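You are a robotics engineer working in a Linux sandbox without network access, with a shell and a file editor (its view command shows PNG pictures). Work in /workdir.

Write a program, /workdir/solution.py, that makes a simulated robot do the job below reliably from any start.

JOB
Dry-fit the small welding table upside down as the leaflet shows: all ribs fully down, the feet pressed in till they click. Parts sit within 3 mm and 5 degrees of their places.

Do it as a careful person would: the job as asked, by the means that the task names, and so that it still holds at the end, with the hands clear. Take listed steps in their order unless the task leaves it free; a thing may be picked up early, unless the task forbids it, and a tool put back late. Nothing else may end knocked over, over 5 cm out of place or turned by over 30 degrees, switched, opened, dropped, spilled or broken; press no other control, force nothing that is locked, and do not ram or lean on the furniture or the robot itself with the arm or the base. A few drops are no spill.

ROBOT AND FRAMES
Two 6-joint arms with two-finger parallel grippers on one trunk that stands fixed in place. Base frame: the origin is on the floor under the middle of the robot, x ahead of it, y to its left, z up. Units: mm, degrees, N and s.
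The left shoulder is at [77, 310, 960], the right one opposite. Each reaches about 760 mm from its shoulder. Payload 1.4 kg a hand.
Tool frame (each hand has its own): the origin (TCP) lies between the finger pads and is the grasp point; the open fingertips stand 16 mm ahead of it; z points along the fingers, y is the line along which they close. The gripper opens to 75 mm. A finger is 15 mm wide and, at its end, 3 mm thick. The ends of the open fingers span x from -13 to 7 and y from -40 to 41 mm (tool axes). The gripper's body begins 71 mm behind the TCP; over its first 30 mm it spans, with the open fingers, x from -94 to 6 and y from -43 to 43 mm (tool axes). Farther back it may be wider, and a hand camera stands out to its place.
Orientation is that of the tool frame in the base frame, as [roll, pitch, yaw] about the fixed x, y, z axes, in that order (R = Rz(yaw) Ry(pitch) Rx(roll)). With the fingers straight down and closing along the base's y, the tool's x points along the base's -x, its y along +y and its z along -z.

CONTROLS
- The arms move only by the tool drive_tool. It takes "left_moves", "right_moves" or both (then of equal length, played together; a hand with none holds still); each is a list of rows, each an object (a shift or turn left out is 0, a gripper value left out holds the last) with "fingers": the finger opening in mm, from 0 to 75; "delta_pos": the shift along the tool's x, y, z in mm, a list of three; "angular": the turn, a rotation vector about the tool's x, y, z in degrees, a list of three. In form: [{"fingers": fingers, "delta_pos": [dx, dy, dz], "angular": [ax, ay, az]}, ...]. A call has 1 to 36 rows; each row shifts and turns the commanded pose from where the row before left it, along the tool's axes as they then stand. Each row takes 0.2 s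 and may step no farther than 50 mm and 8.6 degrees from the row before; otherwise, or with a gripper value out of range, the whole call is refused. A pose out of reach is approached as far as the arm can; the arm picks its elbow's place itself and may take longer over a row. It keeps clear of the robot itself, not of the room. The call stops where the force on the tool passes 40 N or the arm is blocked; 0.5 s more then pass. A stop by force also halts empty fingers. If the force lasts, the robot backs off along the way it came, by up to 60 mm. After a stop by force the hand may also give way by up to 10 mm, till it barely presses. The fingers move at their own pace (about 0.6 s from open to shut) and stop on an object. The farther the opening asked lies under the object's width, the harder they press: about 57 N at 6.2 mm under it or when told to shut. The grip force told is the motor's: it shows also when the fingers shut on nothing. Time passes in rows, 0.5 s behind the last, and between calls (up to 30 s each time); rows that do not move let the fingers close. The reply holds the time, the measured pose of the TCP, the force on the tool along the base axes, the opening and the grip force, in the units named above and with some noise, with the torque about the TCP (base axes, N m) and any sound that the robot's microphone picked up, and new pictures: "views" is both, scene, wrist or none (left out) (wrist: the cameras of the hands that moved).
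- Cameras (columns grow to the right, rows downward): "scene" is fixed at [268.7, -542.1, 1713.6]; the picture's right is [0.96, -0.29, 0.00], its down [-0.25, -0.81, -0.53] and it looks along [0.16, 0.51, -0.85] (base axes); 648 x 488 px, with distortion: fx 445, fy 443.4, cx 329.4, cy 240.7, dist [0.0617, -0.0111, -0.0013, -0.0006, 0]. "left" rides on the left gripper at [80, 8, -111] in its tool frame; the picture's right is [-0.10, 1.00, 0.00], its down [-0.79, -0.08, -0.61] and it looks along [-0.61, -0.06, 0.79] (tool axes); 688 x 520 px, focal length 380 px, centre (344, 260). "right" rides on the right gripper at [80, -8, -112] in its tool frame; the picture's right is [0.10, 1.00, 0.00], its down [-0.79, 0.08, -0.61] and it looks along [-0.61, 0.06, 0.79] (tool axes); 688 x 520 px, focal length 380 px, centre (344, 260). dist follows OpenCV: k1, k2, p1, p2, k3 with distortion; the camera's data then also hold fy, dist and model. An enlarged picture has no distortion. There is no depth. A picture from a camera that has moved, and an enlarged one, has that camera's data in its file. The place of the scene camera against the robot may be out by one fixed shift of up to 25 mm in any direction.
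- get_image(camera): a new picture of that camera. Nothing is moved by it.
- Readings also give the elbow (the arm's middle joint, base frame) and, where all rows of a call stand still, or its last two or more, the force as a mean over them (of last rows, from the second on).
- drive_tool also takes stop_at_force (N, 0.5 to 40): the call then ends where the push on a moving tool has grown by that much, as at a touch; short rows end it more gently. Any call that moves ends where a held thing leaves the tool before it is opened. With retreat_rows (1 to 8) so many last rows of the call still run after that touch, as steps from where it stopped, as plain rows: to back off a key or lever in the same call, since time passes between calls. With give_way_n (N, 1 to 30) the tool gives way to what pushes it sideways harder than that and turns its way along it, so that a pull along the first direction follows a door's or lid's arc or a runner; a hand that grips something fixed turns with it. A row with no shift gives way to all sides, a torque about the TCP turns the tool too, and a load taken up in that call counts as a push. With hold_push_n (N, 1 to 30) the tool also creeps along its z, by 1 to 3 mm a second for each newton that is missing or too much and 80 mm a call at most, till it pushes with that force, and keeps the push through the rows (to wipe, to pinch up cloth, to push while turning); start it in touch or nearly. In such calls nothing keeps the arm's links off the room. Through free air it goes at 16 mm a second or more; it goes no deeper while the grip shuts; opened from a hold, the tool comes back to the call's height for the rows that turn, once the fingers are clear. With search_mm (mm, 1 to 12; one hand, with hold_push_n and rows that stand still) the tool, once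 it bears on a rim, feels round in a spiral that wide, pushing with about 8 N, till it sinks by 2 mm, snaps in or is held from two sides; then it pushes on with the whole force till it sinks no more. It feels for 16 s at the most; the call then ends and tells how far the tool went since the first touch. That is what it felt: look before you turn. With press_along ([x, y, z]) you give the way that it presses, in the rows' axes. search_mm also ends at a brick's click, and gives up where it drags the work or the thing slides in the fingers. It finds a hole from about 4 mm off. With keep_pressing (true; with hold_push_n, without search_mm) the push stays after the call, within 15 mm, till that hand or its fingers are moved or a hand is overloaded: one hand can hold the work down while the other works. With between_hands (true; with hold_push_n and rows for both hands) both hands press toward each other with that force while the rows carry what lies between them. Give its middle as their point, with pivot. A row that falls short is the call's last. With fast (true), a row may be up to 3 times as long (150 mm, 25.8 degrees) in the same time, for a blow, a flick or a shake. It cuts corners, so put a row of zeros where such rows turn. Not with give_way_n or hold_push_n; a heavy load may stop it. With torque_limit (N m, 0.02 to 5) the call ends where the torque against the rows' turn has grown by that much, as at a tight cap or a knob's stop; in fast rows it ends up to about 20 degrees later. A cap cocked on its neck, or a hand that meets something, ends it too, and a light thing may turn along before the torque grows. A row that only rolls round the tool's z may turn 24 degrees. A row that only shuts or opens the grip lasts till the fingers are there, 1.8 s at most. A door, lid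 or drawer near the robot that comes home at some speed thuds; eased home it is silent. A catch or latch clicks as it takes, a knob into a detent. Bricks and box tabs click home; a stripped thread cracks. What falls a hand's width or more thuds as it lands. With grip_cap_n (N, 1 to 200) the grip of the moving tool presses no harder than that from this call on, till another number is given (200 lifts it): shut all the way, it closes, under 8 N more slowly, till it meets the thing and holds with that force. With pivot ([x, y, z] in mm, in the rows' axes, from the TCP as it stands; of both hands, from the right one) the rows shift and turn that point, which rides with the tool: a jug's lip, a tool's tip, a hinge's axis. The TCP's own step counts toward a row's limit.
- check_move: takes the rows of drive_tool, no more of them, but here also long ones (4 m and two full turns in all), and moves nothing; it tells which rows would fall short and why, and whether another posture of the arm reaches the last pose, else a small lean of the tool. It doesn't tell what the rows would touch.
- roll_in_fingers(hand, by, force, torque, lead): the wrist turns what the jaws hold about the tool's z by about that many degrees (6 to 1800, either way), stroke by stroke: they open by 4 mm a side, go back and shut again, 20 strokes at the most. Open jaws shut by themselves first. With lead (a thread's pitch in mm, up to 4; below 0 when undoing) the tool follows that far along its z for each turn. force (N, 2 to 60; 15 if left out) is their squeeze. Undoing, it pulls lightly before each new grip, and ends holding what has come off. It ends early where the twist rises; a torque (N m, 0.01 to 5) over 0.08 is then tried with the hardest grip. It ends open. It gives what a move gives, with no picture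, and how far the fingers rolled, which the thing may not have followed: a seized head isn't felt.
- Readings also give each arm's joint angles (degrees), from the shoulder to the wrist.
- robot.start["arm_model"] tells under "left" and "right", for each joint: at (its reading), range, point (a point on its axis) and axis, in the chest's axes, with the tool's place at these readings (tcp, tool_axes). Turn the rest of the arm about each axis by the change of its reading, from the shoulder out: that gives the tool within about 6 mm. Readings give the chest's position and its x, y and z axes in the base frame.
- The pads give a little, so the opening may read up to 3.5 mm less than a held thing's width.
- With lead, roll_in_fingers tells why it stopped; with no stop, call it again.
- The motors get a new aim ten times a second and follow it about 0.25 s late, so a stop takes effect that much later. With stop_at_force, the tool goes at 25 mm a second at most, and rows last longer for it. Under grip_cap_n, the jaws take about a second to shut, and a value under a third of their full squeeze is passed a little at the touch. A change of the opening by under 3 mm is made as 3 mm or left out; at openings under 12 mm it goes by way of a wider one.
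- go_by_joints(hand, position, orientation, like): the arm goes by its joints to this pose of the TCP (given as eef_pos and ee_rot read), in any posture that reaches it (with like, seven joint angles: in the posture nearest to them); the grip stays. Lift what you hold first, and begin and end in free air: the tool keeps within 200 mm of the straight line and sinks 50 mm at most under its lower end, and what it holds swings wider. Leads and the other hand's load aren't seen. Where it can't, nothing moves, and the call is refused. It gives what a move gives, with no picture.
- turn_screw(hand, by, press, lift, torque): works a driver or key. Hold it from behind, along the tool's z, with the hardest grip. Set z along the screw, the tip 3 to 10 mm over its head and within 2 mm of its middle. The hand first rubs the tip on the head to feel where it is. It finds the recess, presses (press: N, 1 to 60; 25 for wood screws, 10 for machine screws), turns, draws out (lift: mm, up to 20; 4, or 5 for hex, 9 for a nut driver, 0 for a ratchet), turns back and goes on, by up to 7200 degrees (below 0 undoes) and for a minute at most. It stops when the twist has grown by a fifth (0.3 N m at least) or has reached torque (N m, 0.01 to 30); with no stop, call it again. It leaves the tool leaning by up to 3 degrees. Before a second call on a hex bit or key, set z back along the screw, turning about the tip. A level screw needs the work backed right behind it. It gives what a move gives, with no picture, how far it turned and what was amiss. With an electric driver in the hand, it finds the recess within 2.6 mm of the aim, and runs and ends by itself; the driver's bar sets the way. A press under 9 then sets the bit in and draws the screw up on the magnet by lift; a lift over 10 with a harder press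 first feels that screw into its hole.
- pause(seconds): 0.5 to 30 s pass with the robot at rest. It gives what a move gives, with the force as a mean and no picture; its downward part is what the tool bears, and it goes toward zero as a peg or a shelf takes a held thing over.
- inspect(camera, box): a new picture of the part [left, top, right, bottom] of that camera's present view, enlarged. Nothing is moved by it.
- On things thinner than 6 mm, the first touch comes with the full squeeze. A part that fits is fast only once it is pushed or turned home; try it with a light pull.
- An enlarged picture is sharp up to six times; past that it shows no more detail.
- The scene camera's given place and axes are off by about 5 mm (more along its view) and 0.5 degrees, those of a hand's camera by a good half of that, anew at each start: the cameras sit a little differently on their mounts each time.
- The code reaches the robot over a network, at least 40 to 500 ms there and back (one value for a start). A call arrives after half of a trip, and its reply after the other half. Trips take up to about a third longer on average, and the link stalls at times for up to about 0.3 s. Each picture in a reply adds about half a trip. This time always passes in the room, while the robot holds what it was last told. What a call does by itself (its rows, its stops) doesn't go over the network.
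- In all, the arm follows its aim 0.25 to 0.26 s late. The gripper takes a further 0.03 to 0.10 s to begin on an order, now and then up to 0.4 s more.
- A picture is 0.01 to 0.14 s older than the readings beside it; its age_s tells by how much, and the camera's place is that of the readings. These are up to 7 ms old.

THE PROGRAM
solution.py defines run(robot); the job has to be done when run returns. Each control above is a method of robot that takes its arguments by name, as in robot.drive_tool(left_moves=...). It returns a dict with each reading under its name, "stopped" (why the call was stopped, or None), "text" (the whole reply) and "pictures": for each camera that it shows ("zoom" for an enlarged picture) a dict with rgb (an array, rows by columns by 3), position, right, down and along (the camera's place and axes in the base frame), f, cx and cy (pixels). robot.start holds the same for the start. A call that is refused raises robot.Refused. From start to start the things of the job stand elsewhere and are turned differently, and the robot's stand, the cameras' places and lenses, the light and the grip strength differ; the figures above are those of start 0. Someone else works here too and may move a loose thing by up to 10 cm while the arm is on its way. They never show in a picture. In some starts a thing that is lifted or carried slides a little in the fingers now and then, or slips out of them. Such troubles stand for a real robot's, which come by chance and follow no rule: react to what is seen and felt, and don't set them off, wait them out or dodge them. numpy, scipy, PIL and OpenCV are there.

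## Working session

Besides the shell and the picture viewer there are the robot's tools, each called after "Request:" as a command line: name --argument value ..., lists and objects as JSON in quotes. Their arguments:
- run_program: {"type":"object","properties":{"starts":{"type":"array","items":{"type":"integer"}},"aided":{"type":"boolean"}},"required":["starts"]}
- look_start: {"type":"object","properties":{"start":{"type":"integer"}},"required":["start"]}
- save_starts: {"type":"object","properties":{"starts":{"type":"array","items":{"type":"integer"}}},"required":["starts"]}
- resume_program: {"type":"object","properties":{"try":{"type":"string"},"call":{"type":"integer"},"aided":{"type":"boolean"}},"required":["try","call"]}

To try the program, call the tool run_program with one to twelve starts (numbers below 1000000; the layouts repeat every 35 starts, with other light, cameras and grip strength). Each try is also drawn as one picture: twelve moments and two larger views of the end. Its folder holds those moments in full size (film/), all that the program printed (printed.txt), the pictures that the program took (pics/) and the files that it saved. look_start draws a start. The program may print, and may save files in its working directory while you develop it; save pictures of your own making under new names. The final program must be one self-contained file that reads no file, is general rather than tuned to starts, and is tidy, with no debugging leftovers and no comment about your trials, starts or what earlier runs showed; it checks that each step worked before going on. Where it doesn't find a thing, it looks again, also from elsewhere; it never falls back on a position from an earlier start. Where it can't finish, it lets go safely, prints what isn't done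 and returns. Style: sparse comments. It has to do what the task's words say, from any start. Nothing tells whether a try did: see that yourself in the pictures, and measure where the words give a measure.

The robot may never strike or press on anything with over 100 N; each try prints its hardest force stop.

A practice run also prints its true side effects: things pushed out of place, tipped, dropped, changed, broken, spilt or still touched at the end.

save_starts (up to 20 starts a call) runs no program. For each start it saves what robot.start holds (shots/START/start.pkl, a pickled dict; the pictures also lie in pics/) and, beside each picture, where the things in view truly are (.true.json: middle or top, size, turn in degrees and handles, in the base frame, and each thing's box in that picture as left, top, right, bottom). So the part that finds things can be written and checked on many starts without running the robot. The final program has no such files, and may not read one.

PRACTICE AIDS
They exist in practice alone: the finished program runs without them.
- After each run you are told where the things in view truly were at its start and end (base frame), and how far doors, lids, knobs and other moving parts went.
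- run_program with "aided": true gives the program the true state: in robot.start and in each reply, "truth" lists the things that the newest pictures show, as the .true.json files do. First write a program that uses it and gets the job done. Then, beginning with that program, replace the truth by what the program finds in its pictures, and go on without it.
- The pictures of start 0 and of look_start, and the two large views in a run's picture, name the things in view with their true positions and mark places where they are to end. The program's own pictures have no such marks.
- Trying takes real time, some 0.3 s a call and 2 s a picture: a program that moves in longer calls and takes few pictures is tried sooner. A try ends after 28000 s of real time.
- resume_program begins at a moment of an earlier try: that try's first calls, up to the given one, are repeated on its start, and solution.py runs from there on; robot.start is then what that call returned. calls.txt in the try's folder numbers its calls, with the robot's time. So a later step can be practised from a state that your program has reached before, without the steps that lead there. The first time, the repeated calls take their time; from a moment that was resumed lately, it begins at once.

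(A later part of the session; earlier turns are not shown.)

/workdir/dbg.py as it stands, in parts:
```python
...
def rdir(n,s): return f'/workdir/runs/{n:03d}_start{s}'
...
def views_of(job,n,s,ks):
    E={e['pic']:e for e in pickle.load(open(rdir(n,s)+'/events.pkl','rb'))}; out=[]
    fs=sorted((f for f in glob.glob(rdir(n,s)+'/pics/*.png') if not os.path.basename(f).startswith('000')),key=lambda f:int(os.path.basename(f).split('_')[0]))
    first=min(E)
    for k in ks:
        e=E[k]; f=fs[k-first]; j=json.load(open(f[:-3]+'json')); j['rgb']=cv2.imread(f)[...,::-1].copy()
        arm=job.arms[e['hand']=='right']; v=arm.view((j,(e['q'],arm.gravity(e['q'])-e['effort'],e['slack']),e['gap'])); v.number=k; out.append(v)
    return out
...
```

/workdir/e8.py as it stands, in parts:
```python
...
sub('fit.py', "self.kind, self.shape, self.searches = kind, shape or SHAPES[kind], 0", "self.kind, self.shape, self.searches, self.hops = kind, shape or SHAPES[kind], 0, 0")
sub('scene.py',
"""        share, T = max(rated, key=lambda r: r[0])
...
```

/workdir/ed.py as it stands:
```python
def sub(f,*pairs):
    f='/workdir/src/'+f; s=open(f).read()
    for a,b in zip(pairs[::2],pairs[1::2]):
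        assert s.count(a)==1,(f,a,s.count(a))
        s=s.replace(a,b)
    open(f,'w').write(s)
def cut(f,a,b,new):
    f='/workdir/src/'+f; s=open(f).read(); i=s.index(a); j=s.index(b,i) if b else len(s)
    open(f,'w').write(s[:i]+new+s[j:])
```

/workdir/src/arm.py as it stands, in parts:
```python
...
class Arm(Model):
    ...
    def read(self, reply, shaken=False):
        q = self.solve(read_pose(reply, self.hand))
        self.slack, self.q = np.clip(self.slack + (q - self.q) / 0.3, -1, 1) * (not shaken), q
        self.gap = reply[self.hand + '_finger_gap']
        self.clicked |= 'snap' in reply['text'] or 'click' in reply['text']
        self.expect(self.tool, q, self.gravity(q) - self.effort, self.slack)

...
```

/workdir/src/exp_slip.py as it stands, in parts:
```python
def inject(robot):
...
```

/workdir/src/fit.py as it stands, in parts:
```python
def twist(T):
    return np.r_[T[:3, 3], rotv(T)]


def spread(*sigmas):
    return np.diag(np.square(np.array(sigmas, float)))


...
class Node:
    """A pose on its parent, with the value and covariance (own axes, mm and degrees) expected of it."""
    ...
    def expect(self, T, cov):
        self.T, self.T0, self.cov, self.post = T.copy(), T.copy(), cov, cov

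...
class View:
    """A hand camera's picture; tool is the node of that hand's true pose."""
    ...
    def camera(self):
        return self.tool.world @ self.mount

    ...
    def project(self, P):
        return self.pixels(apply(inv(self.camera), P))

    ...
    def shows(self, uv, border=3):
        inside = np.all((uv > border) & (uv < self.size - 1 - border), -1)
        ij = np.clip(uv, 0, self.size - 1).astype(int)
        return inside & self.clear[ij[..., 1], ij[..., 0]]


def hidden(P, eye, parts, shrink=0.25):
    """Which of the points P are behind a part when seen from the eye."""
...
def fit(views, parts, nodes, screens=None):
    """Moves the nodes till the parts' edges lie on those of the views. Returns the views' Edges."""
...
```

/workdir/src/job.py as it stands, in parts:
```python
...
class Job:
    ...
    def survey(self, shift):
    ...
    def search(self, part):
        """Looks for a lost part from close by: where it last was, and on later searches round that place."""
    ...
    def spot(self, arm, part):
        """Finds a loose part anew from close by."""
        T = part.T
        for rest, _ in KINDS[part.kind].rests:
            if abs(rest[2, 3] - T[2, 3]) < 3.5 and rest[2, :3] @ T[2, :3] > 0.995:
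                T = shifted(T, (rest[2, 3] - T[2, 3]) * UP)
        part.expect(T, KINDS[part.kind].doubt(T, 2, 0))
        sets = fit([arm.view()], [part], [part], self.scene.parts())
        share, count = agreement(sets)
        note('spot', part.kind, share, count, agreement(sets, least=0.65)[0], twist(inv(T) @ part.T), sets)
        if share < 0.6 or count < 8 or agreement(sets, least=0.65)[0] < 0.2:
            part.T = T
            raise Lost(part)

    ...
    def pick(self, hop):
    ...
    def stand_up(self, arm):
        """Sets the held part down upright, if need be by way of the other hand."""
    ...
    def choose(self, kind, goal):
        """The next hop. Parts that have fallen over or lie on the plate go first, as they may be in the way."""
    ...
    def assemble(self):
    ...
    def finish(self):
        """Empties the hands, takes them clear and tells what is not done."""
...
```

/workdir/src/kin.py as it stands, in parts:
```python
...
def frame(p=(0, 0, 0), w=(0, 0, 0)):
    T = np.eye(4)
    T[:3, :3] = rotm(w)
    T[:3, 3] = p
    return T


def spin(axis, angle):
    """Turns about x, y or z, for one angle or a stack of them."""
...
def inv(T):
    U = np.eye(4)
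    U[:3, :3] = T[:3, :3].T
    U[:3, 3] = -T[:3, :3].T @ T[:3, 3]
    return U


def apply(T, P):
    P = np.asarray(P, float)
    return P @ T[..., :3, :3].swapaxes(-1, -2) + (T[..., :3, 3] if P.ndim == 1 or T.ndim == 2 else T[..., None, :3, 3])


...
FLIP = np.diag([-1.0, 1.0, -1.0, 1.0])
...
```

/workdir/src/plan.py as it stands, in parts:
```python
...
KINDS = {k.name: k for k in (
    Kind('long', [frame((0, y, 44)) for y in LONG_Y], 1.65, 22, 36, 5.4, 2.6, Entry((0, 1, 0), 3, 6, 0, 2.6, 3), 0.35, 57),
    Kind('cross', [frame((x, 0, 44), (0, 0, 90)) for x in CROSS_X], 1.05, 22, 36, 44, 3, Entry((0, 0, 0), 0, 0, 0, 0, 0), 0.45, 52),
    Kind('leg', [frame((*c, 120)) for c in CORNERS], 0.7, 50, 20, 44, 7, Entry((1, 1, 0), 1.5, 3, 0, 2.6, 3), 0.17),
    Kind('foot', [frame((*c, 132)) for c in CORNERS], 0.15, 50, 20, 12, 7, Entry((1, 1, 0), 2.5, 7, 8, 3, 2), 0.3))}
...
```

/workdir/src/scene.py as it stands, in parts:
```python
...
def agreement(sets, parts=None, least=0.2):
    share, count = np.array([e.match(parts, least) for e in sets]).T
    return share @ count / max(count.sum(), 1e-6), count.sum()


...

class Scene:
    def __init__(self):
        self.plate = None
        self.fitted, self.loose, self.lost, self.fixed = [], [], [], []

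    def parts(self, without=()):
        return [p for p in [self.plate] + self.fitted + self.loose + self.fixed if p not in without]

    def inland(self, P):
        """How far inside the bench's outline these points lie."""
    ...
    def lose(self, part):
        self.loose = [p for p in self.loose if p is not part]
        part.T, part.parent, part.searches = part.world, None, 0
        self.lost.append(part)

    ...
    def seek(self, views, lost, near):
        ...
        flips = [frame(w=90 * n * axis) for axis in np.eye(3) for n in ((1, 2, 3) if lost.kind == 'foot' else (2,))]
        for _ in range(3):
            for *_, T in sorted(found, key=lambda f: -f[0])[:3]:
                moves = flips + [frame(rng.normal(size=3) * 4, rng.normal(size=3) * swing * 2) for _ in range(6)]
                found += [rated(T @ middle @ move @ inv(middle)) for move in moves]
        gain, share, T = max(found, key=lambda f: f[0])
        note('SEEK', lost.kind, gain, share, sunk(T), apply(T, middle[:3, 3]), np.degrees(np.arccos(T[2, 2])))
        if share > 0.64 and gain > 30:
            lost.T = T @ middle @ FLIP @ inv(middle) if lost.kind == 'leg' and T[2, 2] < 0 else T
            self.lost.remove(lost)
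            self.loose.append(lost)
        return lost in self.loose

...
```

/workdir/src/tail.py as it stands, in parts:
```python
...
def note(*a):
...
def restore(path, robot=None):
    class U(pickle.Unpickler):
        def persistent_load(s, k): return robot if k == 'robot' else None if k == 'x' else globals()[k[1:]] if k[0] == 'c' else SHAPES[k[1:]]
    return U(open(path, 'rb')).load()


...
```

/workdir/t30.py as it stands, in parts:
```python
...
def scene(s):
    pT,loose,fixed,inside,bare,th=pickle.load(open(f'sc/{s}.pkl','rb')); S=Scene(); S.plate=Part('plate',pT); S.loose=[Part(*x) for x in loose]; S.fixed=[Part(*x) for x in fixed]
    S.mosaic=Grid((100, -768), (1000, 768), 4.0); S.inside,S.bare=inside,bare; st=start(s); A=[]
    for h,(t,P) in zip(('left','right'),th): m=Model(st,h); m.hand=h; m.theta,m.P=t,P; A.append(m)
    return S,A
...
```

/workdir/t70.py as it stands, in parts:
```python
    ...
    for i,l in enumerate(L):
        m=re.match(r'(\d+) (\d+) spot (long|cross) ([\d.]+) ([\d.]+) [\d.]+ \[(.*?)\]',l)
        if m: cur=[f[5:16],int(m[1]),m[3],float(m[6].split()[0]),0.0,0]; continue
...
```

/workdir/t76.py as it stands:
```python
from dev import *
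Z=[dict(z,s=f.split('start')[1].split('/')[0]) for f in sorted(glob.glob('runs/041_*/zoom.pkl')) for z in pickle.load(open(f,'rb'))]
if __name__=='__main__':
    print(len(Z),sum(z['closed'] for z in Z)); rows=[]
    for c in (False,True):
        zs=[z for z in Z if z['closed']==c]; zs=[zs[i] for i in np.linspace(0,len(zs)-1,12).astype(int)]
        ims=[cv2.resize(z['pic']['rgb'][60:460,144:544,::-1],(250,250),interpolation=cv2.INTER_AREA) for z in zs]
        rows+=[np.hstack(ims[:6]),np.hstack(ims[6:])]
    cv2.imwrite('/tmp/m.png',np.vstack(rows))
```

View /tmp/m.png

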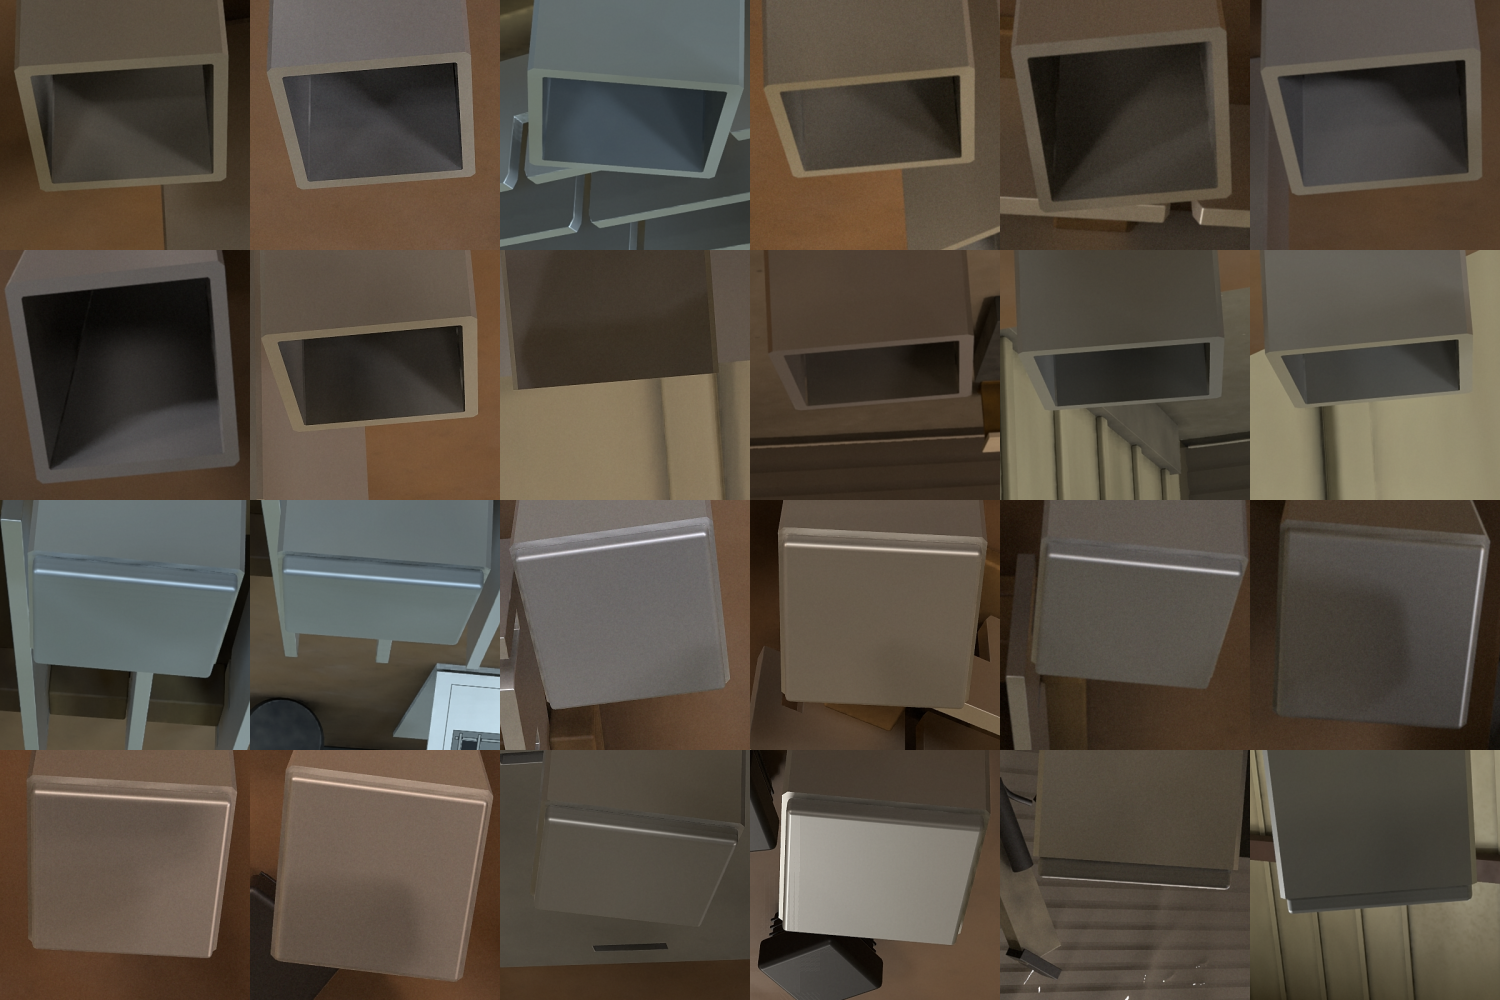

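```bash
cd /workdir; echo '{"most":12}' > conf.json; cat > t77.py <<'E'
from t76 import *
def feats(z,zoom=False):
    tool=Node(z['tool']); 
    v=View(z['whole'],tool,z['mount'],z['gap'])
    T=z['leg']
    ray=apply(inv(T),v.camera[:3,3]); cos=ray[2]/np.linalg.norm(ray)
    g=np.arange(-18,18.01,.25); P=np.dstack([*np.meshgrid(g,g,indexing='ij'),np.zeros((len(g),)*2)])
    uv=v.project(apply(T,P.reshape(-1,3))).reshape(len(g),len(g),2).astype(np.float32)
    im=cv2.remap(v.log.mean(-1),uv,None,cv2.INTER_LINEAR)
    out=[]
    for k in range(4):
        r=np.rot90(im,k)[:,np.abs(g)<9].mean(1)
        rim=r[(g>13.4)&(g<14.6)].mean(); inn=r[(g>9)&(g<12)].mean()
        out.append(rim-inn)
    return cos,np.linalg.norm(ray),np.sort(out),im
R=[feats(z) for z in Z]
for c in (False,True):
    print('closed',c)
    for z,(cos,d,o,im) in sorted(zip(Z,R),key=lambda x:-x[1][0]):
        if z['closed']==c: print(z['s'],'%.2f %3.0f'%(cos,d),np.round(o,2))
ims=[]
for c in (False,True):
    L=[r[3] for z,r in sorted(zip(Z,R),key=lambda x:-x[1][0]) if z['closed']==c][:42]
    L=[cv2.resize(np.clip((x-np.median(x))*150+128,0,255).astype(np.uint8),(100,100)) for x in L]
    ims+=[np.hstack(L[i:i+14]) for i in (0,14,28)]
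cv2.imwrite('/tmp/m.png',np.vstack(ims))
E
python t77.py | paste - - 
```

```text
closed False	259 0.95 164 [0.23 0.33 0.9  0.98]
222 0.95 161 [0.09 0.66 1.12 1.15]	148 0.83 167 [0.42 0.53 0.98 1.17]
37 0.82 171 [0.45 0.52 0.99 1.07]	148 0.65 173 [0.46 0.6  0.96 1.05]
259 0.65 169 [0.57 0.6  0.9  1.12]	37 0.65 172 [0.84 0.86 1.74 1.76]
111 0.64 178 [0.42 0.51 0.86 1.05]	185 0.64 163 [0.32 0.53 1.07 1.08]
222 0.64 166 [0.18 0.43 0.87 0.93]	74 0.64 174 [0.48 0.72 0.78 0.96]
0 0.63 171 [0.22 0.47 0.68 0.92]	74 0.63 171 [0.56 0.67 1.16 1.31]
148 0.63 173 [0.27 0.67 0.76 1.17]	37 0.62 172 [0.45 0.73 0.9  1.17]
259 0.50 171 [0.71 0.93 0.96 1.09]	148 0.49 174 [0.17 0.47 0.53 0.66]
74 0.49 173 [0.78 0.82 1.07 1.23]	148 0.49 173 [0.34 0.55 0.65 1.15]
222 0.49 167 [0.27 0.45 0.59 0.78]	185 0.49 166 [0.36 0.45 0.65 1.07]
74 0.48 176 [0.55 0.78 0.93 1.02]	111 0.48 179 [-0.01  0.22  0.65  0.81]
111 0.48 170 [0.35 0.56 0.61 0.89]	0 0.48 171 [0.21 0.54 0.56 0.71]
185 0.33 166 [0.18 0.51 0.57 0.8 ]	37 0.33 177 [0.16 0.23 0.56 0.86]
222 0.32 174 [0.05 0.21 0.27 0.71]	259 0.32 174 [-0.13  0.08  0.35  0.68]
148 0.32 176 [0.31 0.5  0.5  1.28]	111 0.32 171 [0.22 0.33 0.48 0.72]
259 0.32 172 [0.67 1.08 1.08 1.28]	222 0.31 171 [0.01 0.28 0.43 0.66]
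37 0.31 183 [0.24 0.34 0.57 1.24]	74 0.31 178 [0.44 0.59 0.75 0.75]
0 0.31 173 [0.27 0.27 0.46 0.6 ]	111 0.31 183 [-0.24 -0.06  0.52  0.75]
74 0.30 178 [0.06 0.29 0.62 0.76]	37 0.15 180 [-0.01  0.02  0.43  0.48]
111 0.15 186 [-0.21 -0.07 -0.02  0.13]	259 -0.03 181 [0.   0.05 0.12 0.22]
222 -0.03 175 [-0.02 -0.02 -0.01  0.11]	closed True
37 0.95 169 [-0.4  -0.08  0.06  0.13]	259 0.95 169 [-0.1  -0.03  0.04  0.13]
222 0.95 166 [-0.28 -0.23 -0.01  0.3 ]	111 0.95 164 [-0.19 -0.04 -0.01  0.17]
37 0.94 167 [-0.43 -0.07  0.16  0.23]	148 0.83 173 [-0.07 -0.06 -0.05  0.18]
74 0.83 167 [-0.1  -0.05 -0.03  0.36]	111 0.83 174 [-0.43 -0.1  -0.06  0.2 ]
259 0.82 173 [-0.06 -0.05  0.09  0.33]	37 0.65 173 [-0.8 -0.5 -0.1 -0. ]
259 0.64 170 [-0.42 -0.2  -0.02  0.16]	222 0.64 172 [-0.28 -0.26 -0.03  0.42]
222 0.63 170 [-0.08 -0.07 -0.06  0.44]	74 0.63 173 [-0.11 -0.08  0.02  0.29]
111 0.63 177 [-0.07 -0.06 -0.03  0.26]	111 0.63 168 [-0.16 -0.1  -0.05  0.34]
222 0.50 173 [-0.21 -0.12 -0.03  0.43]	74 0.49 168 [-0.15 -0.05 -0.04  0.1 ]
259 0.49 174 [-0.29 -0.23  0.05  0.13]	148 0.49 173 [-0.15 -0.04  0.04  0.12]
37 0.49 177 [-0.15 -0.05 -0.01  0.24]	111 0.48 179 [-0.03 -0.01 -0.01  0.17]
37 0.48 175 [-0.38 -0.32 -0.28 -0.02]	111 0.47 169 [-0.12 -0.11 -0.02  0.29]
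259 0.34 178 [-0.16 -0.05 -0.01  0.21]	148 0.33 178 [-0.15 -0.04  0.    0.03]
259 0.32 178 [-0.08  0.01  0.04  0.09]	37 0.31 175 [-0.47 -0.24 -0.19  0.07]
111 0.31 182 [-0.17  0.01  0.01  0.02]	74 0.31 176 [-0.    0.04  0.08  0.13]
222 0.30 176 [-0.45  0.01  0.02  0.04]	111 0.30 172 [-0.25 -0.01 -0.01  0.07]
74 0.14 177 [-0.68 -0.38 -0.28 -0.26]	37 0.14 181 [-0.57 -0.44 -0.03 -0.  ]
222 0.14 178 [-0.19 -0.1  -0.02 -0.02]	74 0.13 178 [-0.38 -0.31 -0.29 -0.19]
259 0.12 176 [-0.57 -0.48 -0.43 -0.29]	259 -0.02 179 [-0.05 -0.02  0.07  0.09]
74 -0.03 179 [-0.    0.05  0.08  0.11]	222 -0.04 180 [-0.03 -0.    0.02  0.24]
37 -0.27 189 [0.   0.02 0.03 0.21]	148 -0.28 186 [0.   0.   0.08 0.36]
222 -0.28 182 [-0.01 -0.01 -0.    0.16]	74 -0.29 186 [-0.01  0.01  0.05  0.16]
```

```bash
cd /workdir; cat dbg.py; grep -H "SEEK leg" runs/0[34]*/log.txt | cut -c1-120 | tail -40; ls runs/040_start76 | head; cat src/exp_slip.py
```

```text
from dev import *
import json
_t=open('/workdir/src/tail.py').read(); exec(_t[_t.index('def restore'):_t.index('_run = run')])
def rdir(n,s): return f'/workdir/runs/{n:03d}_start{s}'
def ck(n,s,call):
    c=max(int(os.path.basename(f)[:-4]) for f in glob.glob(rdir(n,s)+'/ck/*.pkl') if int(os.path.basename(f)[:-4])<=call)
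    return restore(rdir(n,s)+f'/ck/{c}.pkl')[0]
def shot(n,s,k):
    fs=sorted((f for f in glob.glob(rdir(n,s)+'/pics/*.png') if not os.path.basename(f).startswith('000')),key=lambda f:int(os.path.basename(f).split('_')[0]))
    f=fs[k-1]; j=json.load(open(f[:-3]+'json')); j['rgb']=cv2.imread(f)[...,::-1].copy(); j['hand']=f[:-4].split('_')[-1]; return j
def view_of(job,n,s,k):
    p=shot(n,s,k); arm=job.arms[p['hand']=='right']; st=start(s%35); m0=inv(read_pose(st,arm.hand))@campose(st['pictures'][arm.hand])
    q=arm.solve(campose(p)@inv(m0)); return arm.view((p,(q,arm.gravity(q),np.zeros(6)),10))
import pickle
def views_of(job,n,s,ks):
    E={e['pic']:e for e in pickle.load(open(rdir(n,s)+'/events.pkl','rb'))}; out=[]
    fs=sorted((f for f in glob.glob(rdir(n,s)+'/pics/*.png') if not os.path.basename(f).startswith('000')),key=lambda f:int(os.path.basename(f).split('_')[0]))
    first=min(E)
    for k in ks:
        e=E[k]; f=fs[k-first]; j=json.load(open(f[:-3]+'json')); j['rgb']=cv2.imread(f)[...,::-1].copy()
        arm=job.arms[e['hand']=='right']; v=arm.view((j,(e['q'],arm.gravity(e['q'])-e['effort'],e['slack']),e['gap'])); v.number=k; out.append(v)
    return out
def drops(n,s):
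    for l in open(rdir(n,s)+'/log.txt'):
        w=l.split()
        if w[2:3]==['DROP']: yield int(w[0]),w[3],range(int(w[4]),int(w[5])+1)
runs/033_start46/log.txt:408 1054 SEEK leg 208.61 0.83 334.98 [381.1 270.7 754.7] 89.96
runs/033_start46/log.txt:736 1943 SEEK leg -38.74 0.61 352.64 [436.9 -461.2 794.6] 90.05
runs/033_start46/log.txt:1006 2692 SEEK leg -34.54 0.62 303.36 [477.5 -435.6 782.4] 89.88
runs/033_start46/log.txt:1054 2797 SEEK leg 38.88 0.72 269.19 [434.6 -407.2 802.2] 89.41
runs/035_start52/log.txt:397 1040 SEEK leg 226.46 0.94 260.19 [513.5 162.9 754.4] 89.75
runs/035_start52/log.txt:411 1104 SEEK leg 145.19 0.84 257.60 [610.7 181.4 800.4] 0.15
runs/035_start55/log.txt:421 1143 SEEK leg 143.08 0.84 383.49 [565.3 -163.1 804.9] 89.75
runs/035_start57/log.txt:398 1116 SEEK leg 45.80 0.73 382.00 [424.5 299.6 760.1] 93.28
runs/035_start57/log.txt:513 1492 SEEK leg 251.44 0.92 348.44 [270.4 196.4 800.7] 0.23
runs/035_start60/log.txt:432 1234 SEEK leg 3.13 0.91 156.11 [273.9 -39.4 806.0] 0.66
runs/035_start60/log.txt:446 1306 SEEK leg -55.49 0.40 123.42 [211.8 30.9 800.8] 3.06
runs/035_start60/log.txt:494 1432 SEEK leg 2.11 0.87 204.37 [291.0 94.2 805.9] 179.59
runs/035_start60/log.txt:508 1511 SEEK leg 96.78 0.84 259.28 [271.8 -39.7 806.8] 0.39
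runs/035_start61/log.txt:408 1134 SEEK leg 80.42 0.79 300.02 [426.7 -0.5 793.9] 57.93
runs/035_start61/log.txt:506 1455 SEEK leg 135.82 0.86 204.54 [525.9 72.5 754.6] 89.83
runs/035_start61/log.txt:577 1698 SEEK leg -63.52 0.38 109.22 [292.7 -17.7 804.0] 5.40
runs/035_start61/log.txt:591 1763 SEEK leg -28.77 0.80 168.88 [463.1 56.5 805.5] 0.33
runs/035_start61/log.txt:639 1871 SEEK leg 251.78 0.94 296.75 [456.5 317.7 754.5] 89.76
runs/035_start63/log.txt:498 1348 SEEK leg 56.75 0.91 142.57 [533.5 144.2 805.7] 0.26
runs/035_start63/log.txt:591 1606 SEEK leg 156.73 0.85 272.55 [508.8 384.7 801.7] 0.47
runs/035_start63/log.txt:645 1772 SEEK leg 197.67 0.74 442.82 [550.4 424.1 755.8] 89.85
runs/036_start64/log.txt:397 1028 SEEK leg 146.30 0.90 0 [496.0 515.8 753.6] 89.35
runs/036_start73/log.txt:442 1207 SEEK leg 164.90 0.86 0 [301.1 389.4 802.5] 0.16
runs/038_start64/log.txt:442 1146 SEEK leg 262.63 0.89 0 [471.1 431.1 754.4] 89.92
runs/038_start68/log.txt:914 2474 SEEK leg 28.56 0.77 0 [385.3 -196.7 808.2] 2.53
runs/038_start68/log.txt:928 2538 SEEK leg 68.76 0.75 0 [384.8 -196.5 806.2] 2.96
runs/040_start76/log.txt:509 1299 SEEK leg 321.09 0.89 0 [433.5 400.9 754.1] 90.15
runs/040_start83/log.txt:392 970 SEEK leg 181.70 0.81 0 [458.3 608.2 755.6] 90.20
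calls.txt
ck
events.pkl
film
film.png
log.txt
ov
pics
printed.txt
solution.py
def inject(robot):
    rng = np.random.default_rng(int(abs(robot.start['left_eef_pos'][0] * 1000 + robot.start['right_eef_pos'][1] * 77)) + CONF.get('seed', 0))
    take, drive, doom = Job.take, Arm.drive, {}
    def doomed(self, hop):
        first = hop.part.parent is None and hop.part.hops <= 1
        take(self, hop)
        doom.clear()
        if first and rng.random() < CONF['p'].get(hop.part.kind, 0):
            doom[hop.arm] = int(rng.uniform(4, 22) if rng.random() < .6 else rng.uniform(22, 50))
    def slipping(self, rows, shaken=False, **o):
        if self.held and self in doom:
            n = doom[self]
            if n < len(rows):
                del doom[self]
                rows = rows[:n + 3]; rows[n]['fingers'] = min(round(self.gap + 14), 75)
                self.read(self.robot.drive_tool(**{self.hand + '_moves': rows}))
                part = self.let_go()
                note('FORCED', part.kind, part.middle)
                self.sync(); self.line(self.tool.T @ BACK); self.grip(0)
                raise Lost(part)
            doom[self] -= len(rows)
        return drive(self, rows, shaken, **o)
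    Job.take, Arm.drive = doomed, slipping


def experiment(robot, job=None):
    if CONF.get('p'): inject(robot)
    job = job or Job(robot)
    job.assemble(); job.finish()
```

```bash
cd /workdir; cat > e.py <<'E'
from ed import *
sub('scene.py', '''class Scene:
''', '''def openness(views, T, screens):
    """How well the views bear out that a leg's end at the pose T is open: it is then darker inside than on its rim."""
    P = apply(T @ spin(2, np.arange(0, 360, 90)), [(r, a, 0) for r in (13.8, 14.2, 9.5, 11.5) for a in range(-8, 9, 4)])
    total = 0.0
    for view in views:
        eye, uv = view.camera[:3, 3], view.project(P)
        ray = apply(inv(T), eye)
        if ray[2] > 0.28 * np.linalg.norm(ray) and view.shows(uv).all() and not hidden(P.reshape(-1, 3), eye, screens).any():
            rim, inside = cv2.remap(view.log, np.float32(uv), None, cv2.INTER_LINEAR).reshape(4, 2, -1).mean(-1).T
            total += np.clip(np.median(rim - inside) - 0.12, -0.1, 0.3)
    return total


class Scene:
''', '''            lost.T = T @ middle @ FLIP @ inv(middle) if lost.kind == 'leg' and T[2, 2] < 0 else T
''', '''            ends = (T, T @ middle @ FLIP @ inv(middle)) if lost.kind == 'leg' else (T,)
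            lost.T = max(ends, key=lambda end: openness(views, end, known) + end[2, 2] / 100)
            note('ends', np.array([openness(views, end, known) for end in ends]) * 10, lost.T[:3, 2] * 10) if len(ends) > 1 else 0
''')
sub('job.py', '''        sets = fit([arm.view()], [part], [part], self.scene.parts())
        share, count = agreement(sets)
        note('spot', part.kind, share, count, agreement(sets, least=0.65)[0], twist(inv(T) @ part.T), sets)
        if share < 0.6 or count < 8 or agreement(sets, least=0.65)[0] < 0.2:
''', '''        views = [arm.view()]
        sets = fit(views, [part], [part], self.scene.parts())
        share, count = agreement(sets)
        wrong_end = part.kind == 'leg' and openness(views, part.T, self.scene.parts()) < -0.04
        note('spot', part.kind, share, count, agreement(sets, least=0.65)[0], twist(inv(T) @ part.T), sets, 'open' * (part.kind == 'leg') and ('open', openness(views, part.T, self.scene.parts()))[1])
        if share < 0.6 or count < 8 or agreement(sets, least=0.65)[0] < 0.2 or wrong_end:
''')
E
python e.py; cat > t78.py <<'E'
from dbg import *
import re,sys
for n,s,call in [(35,52,397),(35,52,411),(35,55,421),(35,57,398),(35,57,513),(35,60,508),(35,61,408),(35,61,506),(35,61,639),(35,63,591),(35,63,645),(36,64,397),(36,73,442),(38,64,442),(38,68,928),(40,76,509),(40,83,392)]:
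    try:
        cs=sorted(int(os.path.basename(f)[:-4]) for f in glob.glob(rdir(n,s)+'/ck/*.pkl'))
        c0=max(c for c in cs if c<call); c1=min(c for c in cs if c>=call)
        j0,_,p0=restore(rdir(n,s)+f'/ck/{c0}.pkl'); j1,_,p1=restore(rdir(n,s)+f'/ck/{c1}.pkl')
        line=[l for l in open(rdir(n,s)+'/log.txt') if l.startswith(f'{call} ') and 'SEEK' in l][0]
        mid=np.array(re.search(r'\[(.*?)\]',line).group(1).split(),float)
        leg=min((p for p in j1.scene.loose if p.kind=='leg'),key=lambda p:np.linalg.norm(p.middle-mid))
        views=views_of(j1,n,s,range(p0+1,p1+1))
        known=j1.scene.parts([leg]); M=frame((0,0,-60))
        leg.expect(leg.T,spread(1,1,1,1,1,1)); fit(views,[leg],[leg],known+[leg])
        print(n,s,call,len(views),np.round(leg.T[:3,2],1),[np.round([openness([v],e,known) for v in views],2).tolist() for e in (leg.T,leg.T@M@FLIP@inv(M))])
    except Exception as e: print(n,s,call,repr(e))
E
python t78.py
```

```text
35 52 397 6 [0.5 0.9 0. ] [[0.0, 0.0, 0.0, 0.0, 0.0, 0.0], [0.0, 0.0, 0.0, -0.1, 0.0, -0.1]]
35 52 411 6 [0. 0. 1.] [[0.0, 0.0, 0.0, 0.0, 0.0, 0.0], [0.0, 0.0, 0.0, 0.0, 0.0, 0.0]]
35 55 421 6 [1.  0.1 0. ] [[0.0, 0.0, 0.0, 0.0, 0.0, 0.0], [0.0, -0.1, -0.1, -0.1, -0.1, 0.0]]
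35 57 398 6 [ 0.8 -0.5  0.1] [[0.0, 0.0, 0.0, 0.0, 0.0, 0.0], [0.0, -0.1, -0.1, 0.0, 0.0, 0.0]]
35 57 513 6 [-0. -0.  1.] [[0.3, 0.0, 0.0, 0.0, 0.0, 0.0], [0.0, 0.0, 0.0, 0.0, 0.0, 0.0]]
35 60 508 6 [0. 0. 1.] [[0.3, 0.0, 0.0, 0.0, 0.3, 0.3], [0.0, 0.0, 0.0, 0.0, 0.0, 0.0]]
35 61 408 6 [0.8 0.1 0.5] [[0.0, 0.0, 0.0, 0.0, 0.0, -0.1], [0.0, 0.0, 0.0, 0.0, 0.0, 0.0]]
35 61 506 6 [-0.1  1.  -0. ] [[0.0, 0.0, 0.0, 0.0, 0.0, 0.0], [0.0, 0.0, 0.0, 0.0, -0.1, -0.1]]
35 61 639 28 [ 1.  -0.1  0. ] [[0.0, 0.0, 0.0, 0.0, 0.0, 0.0, 0.0, 0.0, 0.0, 0.0, 0.0, 0.0, 0.0, 0.0, 0.0, 0.0, 0.0, 0.0, 0.0, 0.0, 0.0, 0.0, 0.0, 0.0, 0.0, 0.0, 0.0, 0.0], [0.0, 0.0, 0.0, 0.0, -0.1, 0.0, -0.1, 0.0, 0.0, 0.0, 0.0, 0.0, 0.0, 0.0, 0.0, -0.1, 0.0, 0.0, 0.0, 0.0, -0.1, 0.0, 0.0, 0.0, 0.0, 0.0, 0.0, 0.0]]
35 63 591 6 [ 0. -0.  1.] [[0.0, 0.0, 0.0, 0.0, 0.0, 0.0], [0.0, 0.0, 0.0, 0.0, 0.0, 0.0]]
35 63 645 6 [-0.9 -0.4  0. ] [[0.0, 0.0, 0.0, 0.0, 0.0, 0.0], [0.0, 0.0, 0.0, 0.0, 0.0, 0.0]]
36 64 397 6 [0. 1. 0.] [[0.0, 0.0, 0.0, 0.0, 0.0, 0.0], [0.0, 0.0, 0.0, 0.0, -0.1, 0.0]]
36 73 442 6 [-0. -0.  1.] [[0.0, 0.0, 0.0, 0.0, 0.0, 0.0], [0.0, 0.0, 0.0, 0.0, 0.0, 0.0]]
38 64 442 6 [-0.7  0.7  0. ] [[0.0, 0.0, 0.0, 0.0, 0.0, 0.0], [0.0, 0.0, 0.0, 0.0, 0.0, -0.09]]
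38 68 928 6 [ 0. -0.  1.] [[0.3, 0.3, 0.0, 0.19, 0.3, 0.0], [0.0, 0.0, 0.0, 0.0, 0.0, 0.0]]
40 76 509 6 [-0.7 -0.7 -0. ] [[0.0, 0.0, -0.1, 0.0, -0.1, 0.0], [0.0, 0.0, 0.0, 0.0, 0.0, 0.0]]
40 83 392 6 [ 1. -0.  0.] [[0.0, 0.0, 0.0, 0.0, 0.0, 0.0], [0.0, -0.1, -0.1, -0.1, 0.0, 0.0]]
```

```bash
cd /workdir; cat > src/exp_flip.py <<'E'
exec(open('/workdir/src/exp_slip.py').read(), globals())


def experiment(robot):
    job = Job(robot); job.survey(0); sc = job.scene
    legs = sorted((p for p in sc.loose if p.kind == 'leg'), key=lambda p: np.linalg.norm(p.T[:2, 3] - (380, 330)))
    part = legs[0]; T = part.T
    part.T = part.T @ frame((0, 0, -60)) @ FLIP @ frame((0, 0, 60))
    hop = job.choose('leg', sc.plate.T @ KINDS['leg'].places[0])
    try:
        if hop and hop.part is part and hop.target is None:
            job.pick(hop); job.stand_up(hop.arm); note('FORCED flipped', part in sc.loose)
        else:
            part.T = T
    except Lost as lost:
        note('FORCED flip lost'); sc.lose(*lost.args)
    except Trouble as t:
        note('FORCED flip failed', repr(t))
    inject(robot)
    job.assemble(); job.finish()
E
echo '{"most":14,"exp":"/workdir/src/exp_flip.py","p":{"leg":0.4}}' > conf.json; ./build.sh dev; cat S R build.sh
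```

```text
2471 solution.py
#!/bin/bash
# S run : one line a start
for d in /workdir/runs/$(printf %03d $1)_start*; do f=$d/log.txt
echo "${d##*start}: ins $(grep -c ' seen ' $f) snap $(grep -c 'heard: snap' $f) hops $(grep -c HOP $f) stops $(grep -c 'passed its limit' $f) $(grep -E 'TROUBLE|CRASH' $f | sed -E 's/^([0-9]+) [0-9]+ (TROUBLE )?/\1:/; s/Trouble//; s/Traceback.*//; s/<<.*//' | cut -c1-50 | tr '\n' ' ') $(grep END $f)"; done
#!/bin/bash
# R run start : recovery story
f=/workdir/runs/$(printf %03d $1)_start$2/log.txt
echo "== $2 ins $(grep -c ' seen ' $f)"; awk '/ FORCED /{printf "\n%s F-%s %d,%d,%d ", $1,$4,substr($5,2),$6,$7} / TROUBLE Lost/{printf "L@%s ", $6} / SEEK /{printf "S(%d %.2f %d|%d,%d,%d|%d) ", $5,$6,$7,substr($8,2),$9,$10,$11} / HOP .* False [0-9.]+ \[[^]]*\] False/{printf "R%d ", $7} / offered /{printf "H "} / TROUBLE [^L]/{s=$0; sub(/.*TROUBLE /,"",s); sub(/\[<.*/,"",s); gsub(/Trouble|[()\047]/,"",s); printf "!%s:%s ", $1, substr(s,1,28)} END{print ""}' $f | cut -c1-${W:-420}
#!/bin/bash
# ./build.sh dev | final
cd /workdir/src; F="kin.py shapes.py fit.py model.py find.py space.py scene.py plan.py arm.py job.py"
if [ "$1" = final ]; then cat $F | grep -vE '^\s*(note|checkpoint)\(' > ../solution.py
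else (echo "import os; os.environ['OPENBLAS_NUM_THREADS']='1'"; cat $F tail.py) > ../solution.py; fi
cd ..; python -m py_compile solution.py && wc -l solution.py
```

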